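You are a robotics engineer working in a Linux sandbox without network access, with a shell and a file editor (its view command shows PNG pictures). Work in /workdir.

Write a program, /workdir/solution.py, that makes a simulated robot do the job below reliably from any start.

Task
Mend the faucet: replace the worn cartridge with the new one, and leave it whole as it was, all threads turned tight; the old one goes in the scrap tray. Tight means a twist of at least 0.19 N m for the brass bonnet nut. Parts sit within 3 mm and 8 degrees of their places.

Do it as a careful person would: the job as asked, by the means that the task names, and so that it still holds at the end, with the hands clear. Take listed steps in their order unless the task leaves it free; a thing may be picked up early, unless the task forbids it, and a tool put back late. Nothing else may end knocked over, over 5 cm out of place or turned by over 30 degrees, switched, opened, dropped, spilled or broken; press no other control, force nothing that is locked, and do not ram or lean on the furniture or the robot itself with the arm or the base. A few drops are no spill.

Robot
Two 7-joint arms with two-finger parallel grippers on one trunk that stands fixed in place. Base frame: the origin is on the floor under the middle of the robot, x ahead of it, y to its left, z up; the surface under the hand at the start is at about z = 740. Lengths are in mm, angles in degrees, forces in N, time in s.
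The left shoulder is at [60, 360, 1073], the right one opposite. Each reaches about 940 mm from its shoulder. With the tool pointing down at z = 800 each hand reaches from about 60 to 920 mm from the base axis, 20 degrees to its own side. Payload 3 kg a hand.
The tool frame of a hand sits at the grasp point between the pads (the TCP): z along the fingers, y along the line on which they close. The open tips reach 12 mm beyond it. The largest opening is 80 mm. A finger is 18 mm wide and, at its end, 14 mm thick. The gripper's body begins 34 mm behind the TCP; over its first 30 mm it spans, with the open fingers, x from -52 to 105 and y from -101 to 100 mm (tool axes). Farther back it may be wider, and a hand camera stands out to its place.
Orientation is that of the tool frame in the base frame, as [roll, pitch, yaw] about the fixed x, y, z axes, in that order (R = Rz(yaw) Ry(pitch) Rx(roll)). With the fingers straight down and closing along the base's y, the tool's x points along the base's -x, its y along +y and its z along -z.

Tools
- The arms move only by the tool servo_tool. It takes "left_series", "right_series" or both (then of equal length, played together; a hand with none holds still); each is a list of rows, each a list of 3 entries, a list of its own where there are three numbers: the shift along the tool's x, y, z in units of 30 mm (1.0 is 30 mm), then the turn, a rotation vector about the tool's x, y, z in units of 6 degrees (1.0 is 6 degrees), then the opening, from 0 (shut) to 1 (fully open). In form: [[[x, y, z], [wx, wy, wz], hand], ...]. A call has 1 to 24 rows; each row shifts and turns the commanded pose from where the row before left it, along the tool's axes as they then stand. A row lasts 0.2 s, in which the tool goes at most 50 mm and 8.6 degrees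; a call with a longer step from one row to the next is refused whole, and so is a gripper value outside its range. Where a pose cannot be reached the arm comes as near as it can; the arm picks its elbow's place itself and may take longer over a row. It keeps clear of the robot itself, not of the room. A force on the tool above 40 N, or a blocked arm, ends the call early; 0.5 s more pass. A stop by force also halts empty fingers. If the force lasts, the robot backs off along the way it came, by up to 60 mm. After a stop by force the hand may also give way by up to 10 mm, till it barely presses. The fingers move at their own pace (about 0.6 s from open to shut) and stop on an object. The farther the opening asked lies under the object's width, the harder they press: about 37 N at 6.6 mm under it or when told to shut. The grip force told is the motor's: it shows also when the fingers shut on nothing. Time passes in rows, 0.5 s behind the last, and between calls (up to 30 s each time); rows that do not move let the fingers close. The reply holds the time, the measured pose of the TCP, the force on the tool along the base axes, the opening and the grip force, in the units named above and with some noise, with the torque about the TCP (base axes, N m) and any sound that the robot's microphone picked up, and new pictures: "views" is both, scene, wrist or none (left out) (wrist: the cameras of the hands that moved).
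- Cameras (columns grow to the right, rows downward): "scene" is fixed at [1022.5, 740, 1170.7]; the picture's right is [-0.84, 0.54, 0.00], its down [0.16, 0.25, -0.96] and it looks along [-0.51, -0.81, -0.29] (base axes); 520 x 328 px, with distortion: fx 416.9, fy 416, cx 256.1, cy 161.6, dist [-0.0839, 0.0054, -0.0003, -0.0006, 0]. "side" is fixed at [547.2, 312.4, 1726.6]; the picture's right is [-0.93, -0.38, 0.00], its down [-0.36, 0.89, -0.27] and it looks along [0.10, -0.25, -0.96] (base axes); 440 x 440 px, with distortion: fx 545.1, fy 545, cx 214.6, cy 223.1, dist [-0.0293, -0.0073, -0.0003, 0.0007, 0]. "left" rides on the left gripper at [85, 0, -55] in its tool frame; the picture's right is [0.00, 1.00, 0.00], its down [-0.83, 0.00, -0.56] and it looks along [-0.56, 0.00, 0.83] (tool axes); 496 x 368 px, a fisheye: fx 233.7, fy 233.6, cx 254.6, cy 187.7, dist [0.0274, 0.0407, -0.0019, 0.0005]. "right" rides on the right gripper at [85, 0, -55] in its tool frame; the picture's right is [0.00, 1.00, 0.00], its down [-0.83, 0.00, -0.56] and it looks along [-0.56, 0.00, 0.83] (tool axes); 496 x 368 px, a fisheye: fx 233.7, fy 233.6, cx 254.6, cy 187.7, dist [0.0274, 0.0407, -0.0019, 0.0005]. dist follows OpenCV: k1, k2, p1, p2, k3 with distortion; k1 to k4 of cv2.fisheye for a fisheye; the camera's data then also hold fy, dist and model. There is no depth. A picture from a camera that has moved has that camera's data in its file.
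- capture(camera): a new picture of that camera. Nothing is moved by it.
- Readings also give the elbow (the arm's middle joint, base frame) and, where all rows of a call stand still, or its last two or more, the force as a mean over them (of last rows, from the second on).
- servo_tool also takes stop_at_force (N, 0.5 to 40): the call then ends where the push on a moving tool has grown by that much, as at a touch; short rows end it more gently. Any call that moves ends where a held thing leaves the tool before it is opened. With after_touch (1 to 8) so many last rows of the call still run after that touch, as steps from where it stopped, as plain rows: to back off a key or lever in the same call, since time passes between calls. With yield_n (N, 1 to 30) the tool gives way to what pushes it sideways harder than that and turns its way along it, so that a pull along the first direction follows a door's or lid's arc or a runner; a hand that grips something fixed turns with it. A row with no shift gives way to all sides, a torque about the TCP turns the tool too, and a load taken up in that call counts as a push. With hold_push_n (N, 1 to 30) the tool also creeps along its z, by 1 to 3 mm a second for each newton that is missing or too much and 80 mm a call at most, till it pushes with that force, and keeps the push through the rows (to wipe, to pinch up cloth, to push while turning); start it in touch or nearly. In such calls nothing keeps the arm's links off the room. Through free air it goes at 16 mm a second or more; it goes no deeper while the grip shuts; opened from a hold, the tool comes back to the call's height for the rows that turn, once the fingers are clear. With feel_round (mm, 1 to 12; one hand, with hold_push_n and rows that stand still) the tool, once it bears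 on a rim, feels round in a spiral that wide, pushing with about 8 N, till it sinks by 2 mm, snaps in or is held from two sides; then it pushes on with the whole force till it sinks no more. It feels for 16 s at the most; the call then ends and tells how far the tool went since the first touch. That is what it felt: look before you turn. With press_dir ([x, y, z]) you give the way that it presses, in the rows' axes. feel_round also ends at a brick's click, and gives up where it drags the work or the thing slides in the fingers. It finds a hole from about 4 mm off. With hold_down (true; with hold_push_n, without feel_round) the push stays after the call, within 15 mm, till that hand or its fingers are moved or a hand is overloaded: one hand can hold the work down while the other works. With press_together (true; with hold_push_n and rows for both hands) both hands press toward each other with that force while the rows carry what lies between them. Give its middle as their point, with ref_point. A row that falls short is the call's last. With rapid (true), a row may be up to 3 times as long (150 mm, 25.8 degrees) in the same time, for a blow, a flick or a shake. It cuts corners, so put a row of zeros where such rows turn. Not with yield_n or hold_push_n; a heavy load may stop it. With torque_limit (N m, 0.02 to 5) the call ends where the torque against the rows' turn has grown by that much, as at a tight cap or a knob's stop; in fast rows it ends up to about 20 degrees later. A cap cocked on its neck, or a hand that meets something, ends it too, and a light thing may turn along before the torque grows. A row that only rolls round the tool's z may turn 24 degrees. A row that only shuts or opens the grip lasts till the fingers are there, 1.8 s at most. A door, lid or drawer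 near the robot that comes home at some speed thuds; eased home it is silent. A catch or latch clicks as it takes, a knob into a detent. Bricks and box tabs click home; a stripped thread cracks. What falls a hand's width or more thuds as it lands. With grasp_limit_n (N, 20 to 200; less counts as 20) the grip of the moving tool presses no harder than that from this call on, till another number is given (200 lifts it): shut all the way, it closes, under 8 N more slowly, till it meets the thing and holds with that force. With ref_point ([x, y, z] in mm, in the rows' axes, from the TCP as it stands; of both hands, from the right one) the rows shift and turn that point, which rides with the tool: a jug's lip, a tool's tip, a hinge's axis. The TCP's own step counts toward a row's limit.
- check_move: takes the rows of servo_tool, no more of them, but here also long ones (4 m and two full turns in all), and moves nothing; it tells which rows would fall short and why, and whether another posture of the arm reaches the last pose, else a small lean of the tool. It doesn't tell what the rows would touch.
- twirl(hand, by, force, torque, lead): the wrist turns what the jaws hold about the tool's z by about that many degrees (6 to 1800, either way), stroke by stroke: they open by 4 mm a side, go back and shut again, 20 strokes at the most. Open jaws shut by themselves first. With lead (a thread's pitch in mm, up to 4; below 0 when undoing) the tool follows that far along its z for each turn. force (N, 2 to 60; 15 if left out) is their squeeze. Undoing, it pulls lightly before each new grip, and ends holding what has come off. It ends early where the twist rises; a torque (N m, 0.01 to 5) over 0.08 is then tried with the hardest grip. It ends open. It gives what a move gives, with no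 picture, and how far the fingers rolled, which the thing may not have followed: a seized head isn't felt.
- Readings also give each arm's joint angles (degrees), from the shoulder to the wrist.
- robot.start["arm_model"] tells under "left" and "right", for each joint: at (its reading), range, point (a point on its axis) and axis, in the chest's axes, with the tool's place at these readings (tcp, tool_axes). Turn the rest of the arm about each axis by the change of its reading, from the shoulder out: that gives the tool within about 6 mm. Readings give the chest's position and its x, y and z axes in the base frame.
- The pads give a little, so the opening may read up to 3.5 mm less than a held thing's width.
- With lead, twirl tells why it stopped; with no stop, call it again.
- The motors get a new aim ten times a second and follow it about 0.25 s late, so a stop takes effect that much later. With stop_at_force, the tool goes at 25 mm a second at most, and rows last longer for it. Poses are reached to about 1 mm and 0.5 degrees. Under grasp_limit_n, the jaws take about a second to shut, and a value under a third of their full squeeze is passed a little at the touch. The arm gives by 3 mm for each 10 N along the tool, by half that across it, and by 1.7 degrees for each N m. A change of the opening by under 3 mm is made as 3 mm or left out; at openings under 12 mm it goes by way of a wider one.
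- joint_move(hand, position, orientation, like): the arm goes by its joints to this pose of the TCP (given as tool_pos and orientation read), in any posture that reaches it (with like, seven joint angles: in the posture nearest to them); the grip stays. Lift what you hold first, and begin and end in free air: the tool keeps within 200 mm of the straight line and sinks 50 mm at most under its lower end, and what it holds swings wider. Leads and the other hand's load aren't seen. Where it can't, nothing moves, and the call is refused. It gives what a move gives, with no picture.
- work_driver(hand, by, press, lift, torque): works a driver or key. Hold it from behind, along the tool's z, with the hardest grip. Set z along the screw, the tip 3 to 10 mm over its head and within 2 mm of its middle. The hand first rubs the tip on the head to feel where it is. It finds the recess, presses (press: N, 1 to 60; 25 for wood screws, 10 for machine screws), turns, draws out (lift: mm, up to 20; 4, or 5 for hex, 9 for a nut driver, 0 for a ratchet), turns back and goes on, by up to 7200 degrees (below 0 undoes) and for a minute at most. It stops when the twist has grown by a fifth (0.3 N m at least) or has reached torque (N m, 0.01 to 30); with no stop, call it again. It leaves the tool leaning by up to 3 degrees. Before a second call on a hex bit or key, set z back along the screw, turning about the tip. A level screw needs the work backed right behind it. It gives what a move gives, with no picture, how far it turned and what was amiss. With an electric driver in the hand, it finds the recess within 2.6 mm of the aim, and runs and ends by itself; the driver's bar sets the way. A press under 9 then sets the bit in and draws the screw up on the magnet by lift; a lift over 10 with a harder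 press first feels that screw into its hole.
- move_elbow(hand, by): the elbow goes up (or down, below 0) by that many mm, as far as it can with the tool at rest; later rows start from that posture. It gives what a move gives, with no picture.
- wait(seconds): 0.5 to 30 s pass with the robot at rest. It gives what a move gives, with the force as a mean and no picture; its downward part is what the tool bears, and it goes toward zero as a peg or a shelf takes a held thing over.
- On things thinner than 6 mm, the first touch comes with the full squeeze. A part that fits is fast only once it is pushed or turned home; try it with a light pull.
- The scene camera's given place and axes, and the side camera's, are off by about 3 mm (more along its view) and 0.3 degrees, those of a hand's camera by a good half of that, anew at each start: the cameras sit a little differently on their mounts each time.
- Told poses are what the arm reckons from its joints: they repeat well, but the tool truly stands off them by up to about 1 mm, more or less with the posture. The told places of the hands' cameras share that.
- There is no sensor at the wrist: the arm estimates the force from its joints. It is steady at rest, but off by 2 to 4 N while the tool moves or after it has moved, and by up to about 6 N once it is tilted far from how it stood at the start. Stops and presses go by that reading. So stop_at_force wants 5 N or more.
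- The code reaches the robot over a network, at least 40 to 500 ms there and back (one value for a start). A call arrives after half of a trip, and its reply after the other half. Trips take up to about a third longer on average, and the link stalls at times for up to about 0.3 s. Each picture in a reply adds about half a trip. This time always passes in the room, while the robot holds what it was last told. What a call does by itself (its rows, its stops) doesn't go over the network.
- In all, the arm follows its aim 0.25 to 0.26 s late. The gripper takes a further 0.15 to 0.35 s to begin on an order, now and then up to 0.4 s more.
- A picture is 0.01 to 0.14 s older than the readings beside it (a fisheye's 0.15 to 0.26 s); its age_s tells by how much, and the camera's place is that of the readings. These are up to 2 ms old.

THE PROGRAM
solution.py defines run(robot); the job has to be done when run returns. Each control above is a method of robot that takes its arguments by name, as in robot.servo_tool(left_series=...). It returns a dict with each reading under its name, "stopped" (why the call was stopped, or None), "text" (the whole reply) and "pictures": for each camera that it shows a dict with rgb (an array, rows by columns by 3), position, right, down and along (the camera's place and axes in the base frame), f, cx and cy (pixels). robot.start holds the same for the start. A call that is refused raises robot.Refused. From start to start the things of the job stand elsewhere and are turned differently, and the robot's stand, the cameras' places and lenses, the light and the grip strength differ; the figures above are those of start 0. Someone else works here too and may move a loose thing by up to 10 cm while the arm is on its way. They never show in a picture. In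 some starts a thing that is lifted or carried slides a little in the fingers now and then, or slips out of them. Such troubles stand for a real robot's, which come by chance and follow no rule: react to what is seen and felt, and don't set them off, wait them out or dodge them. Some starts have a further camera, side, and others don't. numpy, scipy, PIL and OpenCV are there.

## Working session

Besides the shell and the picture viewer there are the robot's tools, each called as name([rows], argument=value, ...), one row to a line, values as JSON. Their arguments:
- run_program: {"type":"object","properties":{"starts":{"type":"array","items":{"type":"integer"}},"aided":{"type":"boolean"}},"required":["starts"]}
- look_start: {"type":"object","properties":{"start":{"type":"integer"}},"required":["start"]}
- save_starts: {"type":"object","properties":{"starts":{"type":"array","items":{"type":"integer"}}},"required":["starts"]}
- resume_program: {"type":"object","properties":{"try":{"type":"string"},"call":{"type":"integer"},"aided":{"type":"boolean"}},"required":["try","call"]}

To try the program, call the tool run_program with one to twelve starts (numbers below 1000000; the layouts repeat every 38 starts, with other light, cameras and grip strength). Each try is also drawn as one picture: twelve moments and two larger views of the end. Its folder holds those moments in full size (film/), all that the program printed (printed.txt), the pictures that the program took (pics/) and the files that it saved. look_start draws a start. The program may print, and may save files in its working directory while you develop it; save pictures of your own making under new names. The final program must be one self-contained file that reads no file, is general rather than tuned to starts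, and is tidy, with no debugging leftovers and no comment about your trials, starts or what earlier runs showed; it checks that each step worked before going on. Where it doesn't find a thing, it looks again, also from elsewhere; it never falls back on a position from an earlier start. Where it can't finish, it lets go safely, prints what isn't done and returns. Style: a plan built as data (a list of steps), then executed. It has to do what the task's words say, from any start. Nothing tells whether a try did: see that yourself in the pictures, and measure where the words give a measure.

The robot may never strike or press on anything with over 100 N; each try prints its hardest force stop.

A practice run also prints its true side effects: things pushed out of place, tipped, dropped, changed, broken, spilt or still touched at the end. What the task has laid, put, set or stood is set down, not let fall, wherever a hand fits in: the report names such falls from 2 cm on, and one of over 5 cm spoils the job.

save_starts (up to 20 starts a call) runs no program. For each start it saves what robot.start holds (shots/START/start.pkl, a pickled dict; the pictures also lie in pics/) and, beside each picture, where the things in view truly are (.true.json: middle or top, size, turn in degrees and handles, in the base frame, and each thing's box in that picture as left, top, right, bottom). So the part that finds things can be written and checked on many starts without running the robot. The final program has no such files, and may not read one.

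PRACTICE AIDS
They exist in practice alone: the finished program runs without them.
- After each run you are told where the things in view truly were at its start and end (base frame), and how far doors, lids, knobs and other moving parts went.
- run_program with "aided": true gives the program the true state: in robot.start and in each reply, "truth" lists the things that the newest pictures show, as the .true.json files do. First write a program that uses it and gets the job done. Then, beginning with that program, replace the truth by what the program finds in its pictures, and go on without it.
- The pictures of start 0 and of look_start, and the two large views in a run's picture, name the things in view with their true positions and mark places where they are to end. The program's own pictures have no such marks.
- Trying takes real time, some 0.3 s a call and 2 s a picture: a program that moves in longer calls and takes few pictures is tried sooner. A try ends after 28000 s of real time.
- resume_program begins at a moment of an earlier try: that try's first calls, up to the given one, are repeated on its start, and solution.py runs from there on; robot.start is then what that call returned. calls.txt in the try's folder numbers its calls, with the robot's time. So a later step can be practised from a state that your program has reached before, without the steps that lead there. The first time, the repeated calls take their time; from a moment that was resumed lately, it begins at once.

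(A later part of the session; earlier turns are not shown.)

```bash
cd /workdir; wc -l dev/core.py; sed -n 1,420p dev/core.py
```

```text
1492 dev/core.py
"""Mends the faucet: strips it, swaps the cartridge and builds it up again.

One arm does the work and its hand camera does the seeing. Lengths are in mm and angles in
degrees. A hand's heading is the bearing along which its camera looks; a part's yaw equals
the spout's bearing when the part sits in the faucet.
"""
from collections import namedtuple
from copy import copy
from functools import lru_cache
from itertools import combinations, product

import cv2
import numpy as np
from scipy.optimize import least_squares, minimize
from scipy.spatial.transform import Rotation

BENCH_Z, TRAY_Z, PLATE_Z, MOUTH_Z = 740.0, 744.0, 757.0, 820.0
GUARD_Z = 835.0  # under this height the hand feels its way
TRAVEL_Z = 935.0  # a hand with its load clears the faucet
HIGH_Z = 1050.0  # a hand clears the leaflet
IDLE_Z = 1280.0  # the other hand passes under it
CRAMPED = 580.0  # nearer to the shoulder than this, a turning wrist swings the elbow far out
WRIST_PLAY = 140.0
STEEP = 25.0  # a hand that leans more than this comes straight down, not along its fingers
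UP = np.array([0.0, 0.0, 1.0])
STILL = [0, 0, 0], [0, 0, 0]  # a row's shift and turn

# Colours are ranges of log(red / green) and log(green / blue).
RED = (0.55, 9), (-9, 0.7)
BLUE = (-9, -0.05), (-9, -0.1)
BRASS = (0, 0.6), (0.65, 9)
CHROME = (-0.3, 0.35), (-0.3, 0.45)
BROWN = (0, 0.55), (0.1, 0.75)

Part = namedtuple("Part", [
    "name", "radius", "height", "colour",
    "seat", "entry",  # the height of its foot when it is home, and where it meets its guide
    "slack", "push",  # how far over its seat it may rest, and the force that takes it home
    "grip", "width",  # where the jaws take it, over its foot, and their gap there
    "jaw_step",  # the turn from one way of gripping it to the next
    "waists",  # where else they may take it when it has fallen over
    "rights",  # the tilt from which it falls back onto its foot
    "profile",  # (radius, height) of the corners of its section
    "rims",  # (radius, height, first, last angle from the camera's side) of the edges that show upright
    "sides",  # (radius, from, to height) of the walls that show beside the jaws
    "skin"])  # (radius, height) at which its colour shows

LEVER = Part("lever", 23, 42, CHROME, seat=861, entry=876, slack=6, push=12, grip=21, width=44.7, jaw_step=180,
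             waists=(6, 2.5), rights=40, profile=((5, 0), (22.5, 0), (22.5, 24), (17.8, 28), (0, 28), (0, 15), (5, 15)),
             rims=((17.8, 28, 0, 180), (22.5, 24, 0, 180), (22.5, 0, 0, 65)), sides=((22.5, 1, 12),), skin=(13, 28))
DOME = Part("dome", 28, 48, CHROME, seat=810, entry=854, slack=8, push=26, grip=38, width=54.8, jaw_step=15,
            waists=(31, 15), rights=33,
            profile=((27, 0), (28, 0), (28, 44.5), (24.8, 48), (13.5, 48), (13.5, 45), (26, 45)),
            rims=((13.5, 48, 0, 180), (24.8, 48, 0, 180), (28, 44.5, 0, 180), (28, 0, 0, 65)),
            sides=((28, 1, 28),), skin=(19, 48))
NUT = Part("nut", 25, 42, BRASS, seat=812, entry=840, slack=7.5, push=0, grip=32, width=47.6, jaw_step=15,
           waists=(27, 14), rights=33,
           profile=((20.5, 0), (24.8, 0), (24.8, 39), (23.7, 41), (12.5, 41), (12.5, 37), (20.5, 37)),
           rims=((12.5, 41, 0, 180), (23.7, 41, 0, 180), (24.8, 0, 0, 65)), sides=((24.8, 1, 22),), skin=(18, 41))
RING = Part("ring", 17, 9, RED, seat=840, entry=851, slack=4, push=0, grip=14.5, width=32.7, jaw_step=15,
            waists=(6, 2), rights=60, profile=((12, 0), (17, 0), (17, 8.3), (12, 8.3)),
            rims=((12, 8.3, 0, 180), (17, 8.3, 0, 180), (17, 0, 0, 65), (12, 0, 115, 180)), sides=(), skin=(14.5, 8.3))
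NEW = Part("new cartridge", 20, 74, BLUE, seat=802, entry=820, slack=11, push=26, grip=64, width=9, jaw_step=90,
           waists=(30, 14), rights=19,
           profile=((0, 0), (17.3, 0), (17.3, 38), (11.8, 38), (11.8, 48.5), (5.3, 48.5), (5.3, 74), (0, 74)),
           rims=((17.3, 0.5, 0, 65), (17.3, 38, 0, 110), (11.8, 48.5, 0, 90), (11.8, 38, 0, 65)),
           sides=((17.3, 1, 38), (11.8, 40, 48)), skin=(17.3, 28))
WORN = NEW._replace(name="worn cartridge", colour=BROWN)

TRAY_HALF, TRAY_HEIGHT, PLATE_HALF = np.array([55.0, 42.5]), 25.0, np.array([70.0, 50.0])
SPOUT_LENGTH, SPOUT_RADIUS, HANDLE_LENGTH = 178.0, 10.0, 92.0
HANDLE = np.linspace([22, 0, 20.7], [90, 0, 35.4], 18)  # its middle line
DOTS = {"red": (1.6, 7, 28.1), "blue": (1.6, -7, 28.1)}  # on the lever's cap
SCREWS = [(u, v, PLATE_Z) for u in (-57, 57) for v in (-37, 37)]

# The share of a part's outline that has to show: to be worth a look, at its known place, or elsewhere.
GLIMPSED, FOUND, SURE = 0.2, 0.33, 0.42
# N m: what a loose nut may read, what has to show for a tight one, and what is aimed at.
FREE_TWIST, TIGHT, FULL_TWIST = 0.11, 0.26, 0.40

Place = namedtuple("Place", "foot yaw")
Pose = namedtuple("Pose", "middle axes")  # of a part that may lie any way
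# How a part sits in the jaws: its foot from the TCP, the lean at which it is upright, its yaw from the heading.
Hold = namedtuple("Hold", "part offset pitch yaw width")
# How a fallen part hangs in the jaws: its pose in the tool frame, and the lean and height at which it is let down.
Catch = namedtuple("Catch", "part pose lean height width")


class Mishap(Exception):
    """A step went wrong and may be tried again."""


# ---------------------------------------------------------------- geometry

def wrap(angle):
    return (angle + 180.0) % 360.0 - 180.0


def along(angle):
    """Level unit vectors with these bearings."""
    angle = np.radians(angle)
    return np.stack([np.cos(angle), np.sin(angle), np.zeros_like(angle)], -1)


def bearing(vector):
    return np.degrees(np.arctan2(vector[..., 1], vector[..., 0]))


def span(vector):
    """Length as seen from above."""
    return np.hypot(vector[..., 0], vector[..., 1])


def unit(vector):
    return vector / (np.linalg.norm(vector, axis=-1, keepdims=True) + 1e-9)


def at_height(point, z):
    return np.array([point[0], point[1], z], float)


def upright_axes(yaw, lean=0.0):
    """Axes turned by yaw, with the lower end swung toward that bearing by lean."""
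    yaw, lean = np.broadcast_arrays(yaw, np.radians(lean))
    ahead, cos, sin = along(yaw), np.cos(lean)[..., None], np.sin(lean)[..., None]
    return np.stack([ahead * cos + UP * sin, along(yaw + 90), UP * cos - ahead * sin], -1)


def tool_axes(heading, lean=0.0):
    return upright_axes(heading, lean) * [-1, 1, -1]


def way_up(heading, lean):
    """How a hand in this posture goes when it rises by one millimetre."""
    back = upright_axes(heading, lean * (np.abs(lean) < STEEP))[..., 2]
    return back / back[..., 2:]


def middle_height(part):
    return max(z for _, z in part.profile) / 2


def extent(part, height, tilt):
    """How far the part, tilted so, reaches under the point at that height on its axis."""
    (radius, z), tilt = np.transpose(part.profile), np.radians(tilt)[..., None]
    return (radius * np.abs(np.sin(tilt)) + (height - z) * np.cos(tilt)).max(-1)


def hand_extent(lean):
    """How high the TCP has to stay over the bench, for the finger tips and for the gripper's body."""
    sin, cos = np.abs(np.sin(np.radians(lean))), np.cos(np.radians(lean))
    return np.maximum(12 * cos + 9 * sin + 1.5, np.where(lean > 0, 98, 53) * sin - 45 * cos + 9)


def in_batches(function, *arrays, size=8000):
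    return np.concatenate([function(*(a[at:at + size] for a in arrays)) for at in range(0, len(arrays[0]), size)])


def placed(points, place):
    """Points of a thing's own frame in the base frame."""
    return np.asarray(points, float) @ upright_axes(place.yaw).T + place.foot


def grid(centre, half, pitch):
    steps = np.arange(-(half // pitch), half // pitch + 1) * pitch
    x, y = np.meshgrid(steps, steps)
    return np.dstack([x, y, np.zeros_like(x)]) + centre


def circle(radius, z, count=16):
    return radius * along(np.arange(count) * 360 / count) + z * UP


def rectangle(half, z, count=13):
    x, y = np.meshgrid(*np.linspace(-half, half, count).T)
    rim = np.pad(np.zeros((count - 2, count - 2), bool), 1, constant_values=True)
    return np.column_stack([x[rim], y[rim], np.full(rim.sum(), z)])


def inside(points, place, half):
    return (np.abs((points - place.foot) @ upright_axes(place.yaw))[..., :2] < half).all(-1)


# ---------------------------------------------------------------- pictures

class Picture:
    def __init__(self, data, mount=np.zeros(6)):
        self.rgb = data["rgb"]
        self.focal = np.array([data["f"], data.get("fy", data["f"])])
        self.centre = np.array([data["cx"], data["cy"]])
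        self.dist = np.array(data.get("dist", np.zeros(5)), float)
        self.fisheye = data.get("model") == "fisheye"
        u, _, vt = np.linalg.svd([data["right"], data["down"], data["along"]])
        self.told = np.array(data["position"], float), u @ vt
        self.remount(mount)

        smooth = cv2.GaussianBlur(self.rgb.astype(np.float32), (0, 0), 0.7)
        self.tint = -np.diff(np.log(smooth + 4), axis=2)
        self.features = {"red": self.tint[..., 0], "blue": -self.tint.sum(2), "grey": -self.tint[..., 1]}

        # Edge directions as doubled angles, so that dark-to-light and light-to-dark agree.
        level = cv2.GaussianBlur(smooth.mean(2), (0, 0), 3)[..., None] + 25
        slope = (cv2.Sobel(smooth, -1, 1, 0) + 1j * cv2.Sobel(smooth, -1, 0, 1)) / (8 * level)
        edges = (slope ** 2).sum(2)
        edges /= cv2.dilate(np.abs(edges), np.ones((3, 3))) + 0.025 ** 2
        self.edges = np.dstack([edges.real, edges.imag]).astype(np.float32)

        # The part of a hand camera's picture that the gripper leaves free.
        x, y = np.moveaxis((np.dstack(np.indices(self.rgb.shape[:2])[::-1]) - self.centre) / self.focal, 2, 0)
        fingers = (y > 0.22) & (np.abs(x) > 0.3) & (np.abs(x) < 0.31 + 1.4 * y)
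        self.clear = np.float32((np.hypot(x, y) < 1.15) & (y < 0.52) & ~fingers)

    def remount(self, mount):
        """Corrects the told pose of the camera by a shift and a turn in its own axes."""
        place, axes = self.told
        self.place = place + mount[:3] @ axes
        self.axes = Rotation.from_rotvec(mount[3:], degrees=True).as_matrix() @ axes

    def fisheye_radius(self, angle):
        return angle * np.polyval([*self.dist[3::-1], 1], angle * angle)

    def project(self, points):
        q = (np.asarray(points, float) - self.place) @ self.axes.T
        if self.fisheye:
            r = span(q) + 1e-9
            scale = self.fisheye_radius(np.minimum(np.arctan2(r, q[..., 2]), 1.5)) / r
            return q[..., :2] * scale[..., None] * self.focal + self.centre
        flat = np.clip(q[..., :2] / np.maximum(q[..., 2:], 1e-3), -1.2, 1.2)
        scale = np.polyval([self.dist[1], self.dist[0], 1], span(flat) ** 2)
        return flat * scale[..., None] * self.focal + self.centre

    def rays(self, pixels):
        flat = (pixels - self.centre) / self.focal
        radius, table = span(flat) + 1e-9, np.linspace(0, 1.5, 300)
        angle = np.interp(radius, self.fisheye_radius(table), table)
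        return np.column_stack([flat * (np.sin(angle) / radius)[:, None], np.cos(angle)]) @ self.axes

    def sample(self, image, points):
        """The image's values at a two-dimensional array of points."""
        return cv2.remap(np.asarray(image, np.float32), self.project(points).astype(np.float32), None, cv2.INTER_CUBIC)

    def shows(self, points):
        return self.sample(self.clear, points.reshape(-1, 1, 3)).reshape(points.shape[:-1]) > 0.9

    def edge_score(self, outline, feet, axes):
        """For each pose, the share of the outline that lies along edges of the picture."""
        points, ahead = (feet[:, None] + ends @ np.swapaxes(axes, -1, -2) for ends in outline)
        way = (self.project(ahead) - self.project(points)) @ [1, 1j]
        return (self.sample(self.edges, points) @ [1, -1j] * -(way / (np.abs(way) + 1e-9)) ** 2).real.mean(1)


def has_colour(tint, colour):
    low, high = np.transpose(colour)
    return ((tint > low) & (tint < high)).all(-1)


def outline(part, distance=85.0, spacing=6.0):
    """Short pieces of the part's visible edges, for a camera that far off toward +x."""
    points, ways = [], []
    for radius, z, first, last in part.rims:
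        angles = np.outer([1, -1], np.arange(first + spacing / 2, last, spacing)).ravel()
        points.append(radius * along(angles) + z * UP)
        ways.append(along(angles + 90))
    for (radius, low, high), sign in product(part.sides, (1, -1)):
        heights = np.arange(low, high, spacing / 3)[:, None]
        points.append(radius * along(sign * np.degrees(np.arccos(radius / max(distance, radius)))) + heights * UP)
        ways.append(np.ones_like(heights) * UP)
    points = np.concatenate(points)
    return points, points + 0.1 * np.concatenate(ways)


def polish(score, starts):
    """Climbs from each start to the top of score; gives the highest top and where it is."""
    tops = [minimize(lambda x: -score(x[None])[0], start, method="Nelder-Mead",
                     options={"initial_simplex": start + 0.6 * np.eye(len(start) + 1, len(start), -1),
                              "xatol": 0.03, "fatol": 2e-3}) for start in starts]
    best = min(tops, key=lambda top: top.fun)
    return -best.fun, best.x


def distinct_best(scores, points, apart, count):
    """The indices of the best scores whose points lie apart."""
    for _ in range(count):
        best = scores.argmax()
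        scores = np.where(np.linalg.norm(points - points[best], axis=1) < apart, -1, scores)
        yield best


def find_standing(picture, part, feet):
    """The score and the foot of the part standing upright near one of these feet."""
    def facing(feet):
        return upright_axes(bearing(picture.place - feet))

    def coloured(feet):
        skin = part.skin[0] * along(np.array([-50.0, -25, 0, 25, 50])) + part.skin[1] * UP
        tint = picture.sample(picture.tint, feet[:, None] + skin @ np.swapaxes(facing(feet), 1, 2))
        return has_colour(np.median(tint, 1), part.colour) & tint.any(2).all(1)

    feet = feet.reshape(-1, 3)
    feet = feet[in_batches(coloured, feet)]
    if not len(feet):
        return 0.0, None
    rough, tops = outline(part, spacing=15.0), []
    scores = in_batches(lambda some: picture.edge_score(rough, some, facing(some)), feet)
    for foot in feet[list(distinct_best(scores, feet, 1.2, 6))]:
        fine, axes = outline(part, span(picture.place - foot)), facing(foot)
        score, shift = polish(lambda xy: picture.edge_score(fine, foot + xy @ np.eye(2, 3), axes), [np.zeros(2)])
        tops.append((score, foot + [*shift, 0]))
    return max(tops, key=lambda top: top[0])


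@lru_cache(None)
def silhouette(part, angle, spacing):
    """Short pieces of the edges, about the part's middle, that show from that far off its axis toward +x."""
    profile, middle = np.array(part.profile, float), middle_height(part) * UP
    eye, points, ways = middle + 240 * upright_axes(180.0, angle)[:, 2], [], []
    for (radius, z), (next_radius, next_z) in zip(profile, np.roll(profile, -1, 0)):
        angles = np.linspace(0, 360, round(2 * np.pi * radius / spacing), endpoint=False)
        points.append(radius * along(angles) + z * UP)
        ways.append(along(angles + 90))
        for sign in (1, -1) if next_radius == radius < eye[0] else ():
            heights = np.arange(z + spacing / 2, next_z, spacing)[:, None]
            points.append(radius * along(sign * np.degrees(np.arccos(radius / eye[0]))) + heights * UP)
            ways.append(np.ones_like(heights) * UP)
    points, ways = np.concatenate(points), np.concatenate(ways)
    sight = unit(eye - points)
    paths = np.float32(10 * (points[:, None] + sight[:, None] * np.arange(1.5, 80, 0.5)[:, None]))
    section = cv2.erode(cv2.fillPoly(np.zeros((800, 300), np.uint8), [np.int32(10 * profile + [0, 5])], 1), np.ones((5, 5)))
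    hidden = cv2.remap(section, span(paths), paths[..., 2] + 5, cv2.INTER_NEAREST).any(1)
    shown = ~hidden & (np.abs((sight * ways).sum(1)) < 0.85)
    return points[shown] - middle, points[shown] - middle + 0.1 * ways[shown]


def handle_scores(picture, middles, axes):
    """For each pose of the lever, the share of its handle that shows as a grey stripe."""
    line = middles[:, None] + (HANDLE[3:-1] - middle_height(LEVER) * UP) @ np.swapaxes(axes, 1, 2)
    across = unit(np.cross(line[:, -1] - line[:, 0], picture.place - middles))
    half = np.linalg.norm(np.einsum("ni,nij->nj", across, axes) * [0, 8, 4], axis=1)[:, None]

    def tinge(aside):
        return np.abs(picture.sample(picture.features["grey"], line + (aside * across)[:, None]) + 0.1)

    left, right = (tinge(side * (half + 3)) - tinge(side * (half - 3)) for side in (1, -1))
    return np.tanh(np.maximum(left + right + 2 * np.minimum(left, right), 0) / 0.4).mean(1)


def pose_scores(pictures, part, middles, axes, spacing, with_handle=False):
    """For each pose, the share of the part's edges that shows in the pictures which have it in view."""
    total, views, ups = 0, 0.5, axes[:, :, 2]
    for picture in pictures:
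        sight = unit(picture.place - middles)
        cos = (sight * ups).sum(1)
        ahead = unit(sight - cos[:, None] * ups)
        facing, angles = np.stack([ahead, np.cross(ups, ahead), ups], -1), np.round(np.degrees(np.arccos(cos)) / 5) * 5
        shown, scores = picture.shows(middles), np.zeros(len(middles))
        for angle in np.unique(angles[shown]):
            some = shown & (angles == angle)
            scores[some] = picture.edge_score(silhouette(part, angle, spacing), middles[some], facing[some])
        if with_handle:
            scores *= 0.5 + 0.7 * handle_scores(picture, middles, axes)
        total, views = total + scores * shown, views + shown
    return total / views


def find_lying(pictures, part, ground):
    """The score and the pose of the part that rests any way up near one of these points."""
    def coloured(ground):
        probes = ground[:, None] + circle(0.75 * part.radius, min(part.radius, part.height), 8)
        shares = [has_colour(p.sample(p.tint, probes), part.colour).mean(1) * p.shows(ground) for p in pictures]
        return np.max(shares, 0) > 0.45

    def posed(x):
        return middle + 2 * x[:, :3], start @ Rotation.from_rotvec(5 * x[:, 3:], degrees=True).as_matrix()

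    ground = ground[in_batches(coloured, ground)]
    if not len(ground):
        return 0.0, None
    on_side = product(range(0, 360, 15), (90, 109) if part.width < part.radius else (90,))
    yaws, tilts = np.array([(0, 0), (0, 180), *on_side], float).T
    middles = (ground[:, None] + extent(part, middle_height(part), tilts)[:, None] * UP).reshape(-1, 3)
    axes = np.tile(upright_axes(yaws, tilts), (len(ground), 1, 1))
    scores, tops = in_batches(lambda *poses: pose_scores(pictures, part, *poses, 7.0), middles, axes), []
    for best in distinct_best(scores, np.hstack([middles, 15 * axes[:, :, 2]]), 8, 10):
        middle, rolled = middles[best], axes[best] @ upright_axes(np.arange(0.0, 360.0, 2.0))
        start = rolled[pose_scores(pictures, part, np.tile(middle, (len(rolled), 1)), rolled, 7.0, part is LEVER).argmax()]
        score, x = polish(lambda x: pose_scores(pictures, part, *posed(x), 3.0, part is LEVER), [np.zeros(6)])
        tops.append((score, Pose(*(a[0] for a in posed(x[None])))))
    return max(tops, key=lambda top: top[0])


def find_held(picture, hold, tcp, axes):
    """The score, the foot's offset from the TCP and the pitch of a part in the jaws."""
    level_axes, edges = axes * [-1, 1, -1], outline(hold.part)

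    def offsets(x):
        return (x[:, :3] - hold.part.grip * UP) * [-1, -1, 1]

    def score(x):
        part_axes = level_axes @ upright_axes(0.0, -x[:, 3]) * [-1, -1, 1]
        feet = tcp + np.einsum("nij,nj->ni", part_axes, x[:, :3] - hold.part.grip * UP)
        sunk = np.abs(offsets(x)[:, 2] - hold.offset[2])
        return picture.edge_score(edges, feet, part_axes) - 0.02 * np.minimum(sunk, 2)

    tries = np.array(list(product(np.arange(-7, 7.1, 0.7), [0], np.arange(-7, 7.1, 0.7),
                                  hold.pitch + np.arange(-14, 14.1, 1.0))))
    best, x = polish(score, tries[np.argsort(-score(tries))[:4]])
    return best, offsets(x[None])[0], x[3]


def dot_scores(picture, foot, axes):
    """How well each whole degree of yaw fits the line between the lever's red and blue dots."""
    cap = foot + axes[:, 2] * DOTS["red"][2]
    red, blue = (find_mark(picture, colour, cap, 12) for colour in DOTS)
    if red is None or blue is None or abs(span(red - blue) - 14) > 2.5:
        return np.zeros(360)
    return along(np.arange(360.0) + 90) @ (red - blue) / 14


def rib_scores(picture, foot, axes):
    """How well the new cartridge's rib stands out of its body for each whole degree of yaw."""
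```

```bash
cd /workdir; sed -n 420,900p dev/core.py
```

```text
    """How well the new cartridge's rib stands out of its body for each whole degree of yaw."""
    rib = np.array(list(product([-2, 0, 2], [-19.2], [2, 8, 14, 20, 24])))
    points = rib @ np.swapaxes(upright_axes(np.arange(360.0)), 1, 2)
    eye = (picture.place - foot) @ axes
    sight = (points - eye) / (points[..., 2:] - eye[2])
    beside_body = np.all([span(eye + sight * (z - eye[2])) > 18.2 for z in range(0, 40, 2)], 0)
    blue = picture.sample(picture.features["blue"], foot + points @ axes.T)
    return (np.clip(blue / 0.4, -1, 1) * beside_body).sum(1) / (beside_body.sum(1) + 1)


def peak_yaw(scores):
    """The middle of the highest hump of scores given for 0, 1, ... 359 degrees."""
    best = np.argmax(sum(np.roll(scores, shift) for shift in range(-8, 9)))
    near = np.arange(best - 25, best + 26)
    weights = np.maximum(scores[near % 360] - (scores[best] + np.median(scores)) / 2, 0) + 1e-9
    return np.average(near, weights=weights)


def rough_tray(pictures):
    points = grid([550, 0, BENCH_Z + 15], 900, 6.0)
    votes = sum(cv2.blur(p.sample(p.tint[..., 0] > 0.7, points), (13, 13)) for p in pictures)
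    return at_height(points.reshape(-1, 3)[votes.argmax()], BENCH_Z)


def find_tray(pictures, centre, half, yaws=range(0, 180, 4)):
    """The score and the place of the red tray, at most half from centre."""
    pitch = 2.0
    points, near = grid(at_height(centre, BENCH_Z), half + 84, pitch), grid(np.zeros(3), 84, pitch)
    masks = [np.where(p.clear, has_colour(p.tint, RED), 0.4) for p in pictures]
    red = np.mean([np.minimum(*(p.sample(mask, points + z * UP) for z in (2, TRAY_HEIGHT - 2)))
                   for p, mask in zip(pictures, masks)], 0)
    tops = []
    for yaw in yaws:
        floor, border = (inside(near, Place(np.zeros(3), yaw), TRAY_HALF + margin) for margin in (0, 14))
        border &= ~floor
        match = cv2.GaussianBlur(cv2.filter2D(red, -1, floor / floor.sum() - border / border.sum()), (0, 0), 1)
        match[span(points - centre) > half] = 0
        tops.append((match.max(), Place(points.reshape(-1, 3)[match.argmax()], yaw)))
    return max(tops, key=lambda top: top[0])


def blobs(image, radius):
    """How far each pixel stands above a ring around it."""
    size = round(radius)
    ring = cv2.circle(np.zeros((2 * size + 1, 2 * size + 1), np.uint8), (size, size), size, 1)
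    image = cv2.GaussianBlur(image, (0, 0), radius / 5)
    return np.maximum(image - cv2.dilate(image, ring), 0)


def find_faucet(pictures, centre):
    """The score and the place of the faucet, by the dots on its lever and the screws in its plate."""
    pitch, small = 1.5, np.ones((3, 3))
    cap, plate = (grid(at_height(centre, z), 350, pitch) for z in (LEVER.seat + DOTS["red"][2], PLATE_Z))
    dots = [{colour: cv2.dilate(blobs(p.sample(p.features[colour], cap), 6 / pitch), small) for colour in DOTS}
            for p in pictures]
    screws = 0
    for picture in pictures:
        grey = picture.sample(picture.features["grey"], plate)
        on_plate = cv2.blur(grey, (15, 15)) < -0.3
        screws += cv2.dilate(np.minimum(blobs(grey, 7.5 / pitch), 0.08) * on_plate, np.ones((5, 5)))

    def shifted(image, point, yaw):
        x, y, _ = upright_axes(yaw) @ point / pitch
        return cv2.warpAffine(image, np.float32([[1, 0, -x], [0, 1, -y]]), image.shape[::-1])

    tops = []
    for yaw in np.arange(0.0, 360.0, 5.0):
        pairs = (np.minimum(*(shifted(seen[colour], DOTS[colour], yaw) for colour in DOTS)) for seen in dots)
        match = sum(cv2.dilate(np.minimum(pair, 0.12), small) for pair in pairs)
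        match = cv2.GaussianBlur(match * sum(np.sqrt(shifted(screws, screw, yaw)) for screw in SCREWS), (0, 0), 1)
        tops.append((match.max(), Place(at_height(cap.reshape(-1, 3)[match.argmax()], 0), yaw)))
    return max(tops, key=lambda top: top[0])


def find_mark(picture, colour, point, search):
    """Where a coloured dot or a grey screw shows near this point and at its height, or None."""
    pitch, size = 0.25, 7 if colour == "grey" else 5
    points = grid(point, search + 3 * size, pitch)
    feature = picture.sample(picture.features[colour], points)
    contrast = cv2.GaussianBlur(feature, (0, 0), size / 4 / pitch) - cv2.GaussianBlur(feature, (0, 0), size / 2 / pitch)
    near = span(points - point) < search
    strength = contrast[near].max()
    if strength < (0.03 if colour == "grey" else 0.045):
        return None
    mark = np.average(points[near], 0, np.maximum(contrast[near] - 0.8 * strength, 0))
    if colour == "grey" and picture.sample(picture.features[colour], mark + circle(8, 0, 32)[None]).max() > -0.27:
        return None
    return mark


def measure_faucet(pictures, rough):
    """The faucet's exact place and the camera's mount, from the marks seen all round."""
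    marks = [(colour, np.add(dot, LEVER.seat * UP)) for colour, dot in DOTS.items()]
    marks += [("grey", np.array(screw)) for screw in SCREWS]
    spread = np.array([2, 2, 2, 0.17, 0.17, 0.17, 10, 10, 5, 0.7, 0.5, 0.5])

    def faucet(x):
        return Place(rough.foot + [x[6], x[7], 0], rough.yaw + x[8])

    def where(x, colour, point):
        return placed(point + (colour != "grey") * x[9:], faucet(x))

    def misses(x):
        for picture in pictures:
            picture.remount(x[:6])
        return np.concatenate([(p.project(where(x, *mark)) - pixel) / 0.3 for p, mark, pixel in seen] + [x / spread])

    x = np.zeros(12)
    for search in (8, 3):
        seen = [(p, mark, find_mark(p, mark[0], where(x, *mark), search)) for p, mark in product(pictures, marks)]
        seen = [(p, mark, p.project(point)) for p, mark, point in seen if point is not None]
        x = least_squares(misses, x, loss="soft_l1").x
        close = np.linalg.norm(misses(x)[:-12].reshape(-1, 2), axis=1) < 4
    if close.sum() < 12 or close.mean() < 0.7:
        raise Mishap("the marks on the faucet don't agree")
    return faucet(x), x[:6]


def find_free_bench(pictures, centre):
    """Points of the bench, the room of the bench's own colour around each, and how far each is from the edge."""
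    pitch = 3.0
    points = grid(at_height(centre, BENCH_Z), 420, pitch)
    votes, views = np.zeros((2, *points.shape[:2]))
    for picture in pictures:
        tint, seen = picture.sample(picture.tint, points), picture.sample(picture.clear, points) > 0.9
        wood = seen & (np.abs(span(points - centre) - 120) < 40) & has_colour(tint, ((0.1, 0.38), (0.27, 0.55)))
        if wood.sum() > 100:
            votes += seen & (np.abs(tint - np.median(tint[wood], 0) - [0, 0.01]) < [0.08, 0.1]).all(2)
            views += seen
    patches = cv2.connectedComponents(cv2.medianBlur(np.uint8((votes > 0.6 * views) & (views > 1)), 5))[1]
    if not patches.any():
        raise Mishap("no free bench is to be seen")
    free = np.uint8(patches == np.bincount(patches[patches > 0]).argmax())

    def depth(mask):
        return cv2.distanceTransform(np.pad(mask, 1), cv2.DIST_L2, 5)[1:-1, 1:-1] * pitch

    bench = cv2.fillConvexPoly(np.zeros_like(free), cv2.convexHull(cv2.findNonZero(free)), 1)
    return points[::4, ::4].reshape(-1, 3), depth(free)[::4, ::4].ravel(), depth(bench)[::4, ::4].ravel()


def find_leaflet(pictures, centre):
    """A point of the leaflet's sloping face and its normal, from its print; None if there is none."""
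    sift, views, cloud = cv2.SIFT_create(contrastThreshold=0.015), [], [np.zeros((0, 3))]
    for picture in pictures:
        keys, looks = sift.detectAndCompute(cv2.cvtColor(picture.rgb, cv2.COLOR_RGB2GRAY), np.uint8(picture.clear))
        if len(keys) > 1:
            views.append((picture.place, picture.rays(cv2.KeyPoint_convert(keys)), looks))
    for (eye_a, rays_a, looks_a), (eye_b, rays_b, looks_b) in combinations(views, 2):
        pairs = [best for best, second in cv2.BFMatcher().knnMatch(looks_a, looks_b, 2)
                 if best.distance < 0.8 * second.distance]
        a, b = rays_a[[pair.queryIdx for pair in pairs]], rays_b[[pair.trainIdx for pair in pairs]]
        normal = np.cross(a, b)
        spread = (normal ** 2).sum(1) + 1e-12
        far_a, far_b = ((np.cross(eye_b - eye_a, ray) * normal).sum(1) / spread for ray in (b, a))
        on_a, on_b = eye_a + a * far_a[:, None], eye_b + b * far_b[:, None]
        cloud.append(on_a[(np.minimum(far_a, far_b) > 50) & (spread > 0.02) & (np.linalg.norm(on_a - on_b, axis=1) < 3)])
    cloud = np.concatenate(cloud)
    away = span(cloud - centre)
    cloud = cloud[(cloud[:, 2] > BENCH_Z + 30) & (cloud[:, 2] < HIGH_Z) & (away > 100) & (away < 480)]
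    if len(cloud) < 20:
        return None
    a, b, c = cloud[np.random.default_rng(0).integers(len(cloud), size=(3, 2000))]
    normals = np.cross(b - a, c - a)
    normals /= np.linalg.norm(normals, axis=1, keepdims=True) + 1e-9
    on_face = np.abs(np.einsum("tpi,ti->tp", cloud - a[:, None], normals)) < 4
    face = cloud[on_face[np.argmax(on_face.sum(1) * (np.abs(np.abs(normals[:, 2]) - 0.5) < 0.2))]]
    if len(face) < 20:
        return None
    normal = np.linalg.svd(face - face.mean(0), full_matrices=False)[2][2]
    return face.mean(0), normal * np.sign(normal[2])


# ---------------------------------------------------------------- the arm

class Arm:
    """Moves one hand to absolute poses: a position, a heading and a lean."""

    def __init__(self, robot, side):
        self.robot, self.side, self.reply = robot, side, robot.start
        self.sign = 1 if side == "left" else -1
        self.shoulder = np.add(robot.start["arm_model"][side]["point"][0], robot.start["chest position"])
        self.opening = float(self.reading("finger_gap"))
        self.aim_here()
        self.camera = (robot.start["pictures"][side]["position"] - self.pos) @ self.reckoned[1]
        self.mount = np.zeros(6)
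        self.idle_twists = []  # what the arm reads as a twist when there is none

    def reading(self, name):
        return np.array(self.reply[f"{self.side}_{name}"], float)

    def measured(self):
        """The position and the axes of the tool."""
        return self.reading("tool_pos"), Rotation.from_euler("xyz", self.reading("orientation"), degrees=True).as_matrix()

    def twist(self):
        return self.reading("torque")[2] - np.median(self.idle_twists[-80:])

    def measured_pose(self):
        pos, axes = self.measured()
        rough = bearing(pos - self.shoulder) + self.sign * self.reading("joint angles")[6]
        return np.array([*pos, rough + wrap(bearing(axes[:, 1]) - 90 - rough), np.degrees(np.arcsin(-axes[2, 0]))])

    def aim_at(self, pose):
        self.pos, self.heading, self.lean = pose[:3], *pose[3:]
        self.reckoned = self.pos, tool_axes(self.heading, self.lean)  # where the rows so far put the tool

    def aim_here(self):
        self.aim_at(self.measured_pose())
        self.reckoned = self.measured()

    def mid_heading(self, pos):
        """The heading at which the wrist is in the middle of its range."""
        return bearing(pos - self.shoulder) - 45 * self.sign

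    def wrist_turn(self, pos, heading):
        return wrap(heading - self.mid_heading(pos))

    def spare_reach(self, pos, axes=tool_axes(0.0)):
        wrist = np.einsum("...i,...ij->...j", pos - self.shoulder, axes) - [0, 0, 207]
        return 718 - np.hypot(span(wrist) - 88, wrist[..., 2])

    def nearest_reachable(self, pos, spare):
        pos = np.array(pos, float)
        while self.spare_reach(pos) < spare:
            pos -= along(bearing(pos - self.shoulder))
        return pos

    def row_to(self, pose):
        pos, axes = self.reckoned
        self.aim_at(pose)
        spin = Rotation.from_matrix(axes.T @ self.reckoned[1]).as_rotvec(degrees=True)
        return [np.round((self.pos - pos) @ axes / 30, 6).tolist(), np.round(spin / 6, 6).tolist(), min(self.opening / 80, 1.0)]

    def servo(self, rows, **options):
        try:
            self.reply = self.robot.servo_tool(**{f"{self.side}_series": rows}, **options)
        except self.robot.Refused:
            self.aim_here()
            raise

    def move(self, pos=None, heading=None, lean=None, step=35.0, turn=7.5, rest=0, loaded=False, **options):
        """Goes in rows of at most step mm and turn degrees; tells whether a stop that was asked for ended it.

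        Half of what the tool ends off its aim is made up for in the next move, unless it is loaded.
        """
        start = np.array([*self.pos, self.heading, self.lean])
        way = np.array([*(self.pos if pos is None else pos), self.heading if heading is None else heading,
                        self.lean if lean is None else lean]) - start
        count = int(np.ceil(max(np.linalg.norm(way[:3]) / step, np.linalg.norm(way[3:]) / turn, 1)))
        poses = start + way * np.minimum(np.arange(1, count + rest + 1) / count, 1)[:, None]
        for some in np.split(poses, range(24, len(poses), 24)):
            self.servo([self.row_to(pose) for pose in some], **options)
            stopped = self.reply["stopped"] or "out of reach" * ("out of reach" in self.reply["text"])
            if stopped and "asked" not in stopped:
                if "blocked" in stopped:
                    self.lift_elbow()
                self.aim_here()
                raise Mishap(f"the arm was stopped ({stopped})")
            if stopped:
                self.aim_at(start + way * ((self.measured_pose() - start) @ way) / (way @ way + 1e-9))
                if "torque_limit" in options:
                    self.reckoned = self.measured()
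                return True
        if not loaded:
            self.idle_twists.append(self.reading("torque")[2])
            (pos, axes), (true_pos, true_axes) = self.reckoned, self.measured()
            self.reckoned = (pos + true_pos) / 2, Rotation.from_matrix([axes, true_axes]).mean().as_matrix()
        return False

    def lift_elbow(self):
        """Undoes the elbow's drift to the side."""
        self.reply = self.robot.move_elbow(hand=self.side, by=200)

    def can_reach(self, pos, heading, lean):
        """Asks the robot whether the hand gets over this pose upright, leans there and comes down."""
        ghost, above = copy(self), at_height(pos, TRAVEL_Z)
        corners = np.array([[*self.pos, self.heading, self.lean], [*above, heading, 0], [*above, heading, lean],
                            [*pos, heading, lean]])
        poses = np.concatenate([np.linspace(a, b, 7)[1:] for a, b in zip(corners, corners[1:])])
        reply = self.robot.check_move(**{f"{self.side}_series": [ghost.row_to(pose) for pose in poses]})
        return "short" not in reply["text"]

    def feel_round(self, push, width):
        """Presses straight down and feels round for a hole."""
        self.servo([[*STILL, self.opening / 80]] * 2, hold_push_n=push, feel_round=width,
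                   press_dir=(-UP @ self.reckoned[1]).tolist())
        self.aim_at(np.array([*self.reading("tool_pos"), self.heading, self.lean]))

    def set_jaws(self, opening):
        """Opens or shuts the jaws, and tells their gap."""
        self.opening = opening
        for _ in range(3):
            self.servo([[*STILL, opening / 80]])
            if not self.reply["stopped"]:
                break
            self.reckoned = self.measured()
        return self.reading("finger_gap")

    def look(self):
        pos, axes = self.measured()
        data = self.robot.capture(camera=self.side)["pictures"][self.side]
        return Picture({**data, "position": pos + axes @ self.camera}, self.mount)


# ---------------------------------------------------------------- the bench

def jaw_opening(part):
    return part.width + 23


def hand_shape(opening, *load):
    """For each opening, rounded boxes in the tool frame: from x, to x, half y, rounding, lower end."""
    boxes = np.array([(-4, 4, 9, 5, 12), (-5, 5, 21, 6, -6), (-32, 85, 81, 20, -34), *load], float)
    return boxes + np.reshape(opening, (-1, 1, 1)) * np.outer(np.arange(len(boxes)) < 2, [0, 0, 0.5, 0, 0])


def upright_shape(part):
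    """The hand with an upright part between its open jaws."""
    handle = HANDLE_LENGTH - part.radius if part is LEVER else 0
    return hand_shape(jaw_opening(part), (-handle, handle, 0, part.radius, part.grip))


@lru_cache(None)
def surface(part):
    """Points all over the part, about its middle."""
    corners = np.array(part.profile, float)
    section = [np.linspace(a, b, int(span(b - a) / 8) + 1, endpoint=False) for a, b in zip(corners, np.roll(corners, -1, 0))]
    points = [circle(radius, z, 24) for radius, z in np.concatenate(section)]
    points += [HANDLE + [0, y, z] for y, z in product((-8, 8), (-4, 4)) if part is LEVER]
    return np.concatenate(points) - middle_height(part) * UP


def judge_grips(part, middles, axes):
    """For poses of a fallen part in the tool frame: its width, and the cost, lean and height of letting it down.

    It costs least where the part falls onto its foot, more where it comes to lie on its side.
    """
    points, leans = middles[:, None] + surface(part) @ np.swapaxes(axes, 1, 2), np.arange(-56.0, 41.0, 2.0)
    x, y, z = np.moveaxis(points, 2, 0)
    width = 2 * np.where((np.abs(x) < 11) & (z < 14), np.abs(y), 0).max(1)
    vertical = tool_axes(0.0, leans)[:, 2].T
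    heights, tilts = -(points @ vertical).min(1), np.degrees(np.arccos(np.clip(axes[:, :, 2] @ vertical, -1, 1)))
    costs = np.where(tilts < part.rights, np.maximum(tilts - part.rights / 3, 0) / 3, 25 + np.abs(tilts - 90) / 4)
    costs += heights + middles @ vertical - extent(part, middle_height(part), tilts) + np.abs(leans) / 40
    costs[(heights < hand_extent(leans)) | (z.min(1) < -30)[:, None] | (width > 76)[:, None]] = np.inf
    each, best = np.arange(len(costs)), costs.argmin(1)
    return np.column_stack([width, costs[each, best], leans[best], heights[each, best]])


def top_points(part):
    """The top of a part, as points in its own frame."""
    if part.width < part.radius:
        return np.concatenate([circle(part.radius, 38), circle(12, 49), circle(6.5, part.height)])
    handle = np.linspace([30, 0, part.height], [HANDLE_LENGTH, 0, part.height], 8 if part is LEVER else 0)
    return np.concatenate([circle(part.radius, part.height), handle + [0, 8, 0], handle - [0, 8, 0]])


class Bench:
    """Knows what stands where, and chooses hand poses that keep clear of it."""

    def __init__(self, arm, faucet, tray, pictures):
        self.arm, self.faucet, self.tray = arm, faucet, tray
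        self.spots, self.room, self.inland = find_free_bench(pictures, faucet.foot)
        self.leaflet = find_leaflet(pictures, faucet.foot)
        self.places = {part: self.seat(part) for part in (LEVER, DOME, NUT, RING, WORN)}
        self.failed = []  # the headings of grasps that came to nothing

    def seat(self, part):
        return Place(at_height(self.faucet.foot, part.seat), self.faucet.yaw)

    def on_faucet(self, part):
        return part in self.places and span(self.places[part].foot - self.faucet.foot) < 15

    def in_tray(self, part):
        return part in self.places and inside(self.places[part].foot, self.tray, TRAY_HALF)

    def level(self, points):
        """The points on the bench, the tray's floor or the faucet's plate under these."""
        z = np.select([inside(points, self.faucet, PLATE_HALF), inside(points, self.tray, TRAY_HALF)], [PLATE_Z, TRAY_Z], BENCH_Z)
        return points * [1, 1, 0] + z[..., None] * UP

    def ground(self, part, centre, half, pitch, but=()):
        """Points around centre on which the part could rest."""
        points = self.level(grid(centre, half, pitch))
        others = [self.faucet.foot, *but] + [place.foot for other, place in self.places.items() if other is not part]
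        return points[np.all([span(points - foot) > 30 for foot in others], 0)]

    def off_leaflet(self, pos):
        """The position, raised till the hand can turn there clear of the leaflet."""
        if not self.leaflet:
            return pos
        point, normal = self.leaflet
        return at_height(pos, np.clip(pos[2] + (95 - (pos - point) @ normal) / normal[2], pos[2], HIGH_Z))

    def follow(self, picture):
        """Notes where the loose things in the picture stand; tells whether one has moved."""
        moved = False
        score, tray = find_tray([picture], self.tray.foot, 130)
        if score > max(find_tray([picture], self.tray.foot, 3, [self.tray.yaw])[0] + 0.1, 0.6):
            moved, self.tray = True, tray
        for part, place in self.places.items():
            if self.on_faucet(part) or not picture.shows(place.foot):
                continue
            score, foot = find_standing(picture, part, grid(place.foot, 6, 1.0))
            if score < FOUND:
                score, foot = find_standing(picture, part, self.ground(part, place.foot, 130, 1.5))
                if score < SURE:
                    continue
            shifted = span(foot - place.foot) > 6
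            self.places[part] = Place(foot, None if shifted and part.jaw_step > 15 else place.yaw)
            moved |= shifted
        return moved

    def obstacles(self, but):
        """Points on top of all that a hand coming down could meet."""
        spout = np.linspace([30, 0, 0], [SPOUT_LENGTH, 0, 0], 20)[:, None] + circle(SPOUT_RADIUS, MOUTH_Z + 2, 4)
        fixed = [spout.reshape(-1, 3), circle(28, MOUTH_Z), rectangle(PLATE_HALF, PLATE_Z)]
        points = [placed(np.concatenate(fixed), self.faucet), placed(rectangle(TRAY_HALF - 2, TRAY_HEIGHT), self.tray)]
        points += [placed(top_points(part), Place(place.foot, place.yaw or 0.0))
                   for part, place in self.places.items() if part is not but]
        return np.concatenate(points)

    def clearance(self, part, shape, tcp, heading, lean, obstacles):
        """The least room around the shape on its way down to each pose, and in the camera's view of the part."""
        axes, shape = tool_axes(heading, lean), np.broadcast_to(shape, (len(tcp), *shape.shape[1:]))
        if np.abs(lean).max() > STEEP:
            obstacles = np.concatenate([obstacles - depth * UP for depth in (0, 30, 60)])
            obstacles = obstacles[obstacles[:, 2] > BENCH_Z]

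        def room(x, y, z, back, front, half, rounding, end):
            aside = np.hypot(x - np.clip(x, back, front), y - np.clip(y, -half, half)) - rounding
            return np.maximum(aside, z - end).min(1)

        def least_room(tcp, axes, shape):
            local = np.moveaxis((obstacles - tcp[:, None]) @ axes, 2, 0)
            in_view = np.maximum(room(*local, 0, 45, 0, part.radius, part.grip - 28) + 12, 4)
            return np.min([room(*local, *box) for box in np.moveaxis(shape, 0, 2)[..., None]] + [in_view], 0)

        least = in_batches(least_room, tcp, axes, shape, size=1000)
        if self.leaflet:
            point, normal = self.leaflet
            x, y, z = (normal @ axes).T
            for back, front, half, rounding, end in [*np.moveaxis(shape, 0, 2), (0, 0, 0, 110, -200)]:
                nearest = np.minimum(back * x, front * x) - half * np.abs(y) - rounding * np.hypot(x, y) + end * z
                least = np.minimum(least, (tcp - point) @ normal + nearest)
        return least

    def best_pose(self, part, shape, tcp, heading, lean, merit, wanted):
        """Of these poses the one that is reached, has the room wanted and has the most merit."""
        arm = self.arm
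        turn, axes = arm.wrist_turn(tcp, heading), tool_axes(heading, lean)
        above = tcp + way_up(heading, lean) * (TRAVEL_Z - tcp[:, 2:])
        spare = np.minimum(arm.spare_reach(tcp, axes), arm.spare_reach(above, axes))
        spare = np.where(np.abs(lean) > STEEP, np.minimum(spare, arm.spare_reach(above)), spare)
        merit = merit - np.abs(turn) / 100 + np.minimum(spare, 15) / 3 + np.minimum(span(tcp - arm.shoulder) - 380, 0) / 10
        usable = (np.abs(turn) <= WRIST_PLAY) & (spare > 0) & np.isfinite(merit)
        if not usable.any():
            raise Mishap(f"there is no place for the {part.name} within reach")
        tcp, heading, lean, merit = (a[usable] for a in (tcp, arm.mid_heading(tcp) + turn, lean, merit))
        room = self.clearance(part, shape[usable] if len(shape) > 1 else shape, tcp, heading, lean, self.obstacles(part))
        merit = np.where(room > -5, merit + np.minimum(room, wanted) + 3 * np.minimum(room - 3, 0), -np.inf)
        while np.isfinite(merit.max()):
            best = merit.argmax()
            if abs(lean[best]) < STEEP or arm.can_reach(tcp[best], heading[best], lean[best]):
                return tcp[best], heading[best], lean[best]
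            merit[(np.abs(heading - heading[best]) < 20) & (lean / lean[best] > 0.9) & (span(tcp - tcp[best]) < 80)] = -np.inf
        raise Mishap(f"there is no room for the hand with the {part.name}")

    def shunned(self, heading):
        return sum(np.abs(wrap(heading - failed)) < 40 for failed in self.failed)

    def grasp_pose(self, part):
        """A pose that grips the part, if possible so that it can go straight onto the faucet."""
        foot, yaw = self.places[part]
        skews = (0, -8, 8, -16, 16) if part.jaw_step > 15 else (0,)
        turn, skew, lean = np.array(list(product(np.arange(0.0, 360.0, part.jaw_step), skews, range(-24, 25, 8)))).T
        fits = np.abs(self.arm.wrist_turn(self.faucet.foot, self.faucet.yaw + turn)) <= WRIST_PLAY
        tcp = foot + part.grip * UP + np.abs(lean)[:, None] * UP * (part is RING) / 6
        heading = yaw + turn + skew
        merit = 8 * fits - 9 * self.shunned(heading) - np.abs(skew) / 4 - np.abs(lean) / 2
```

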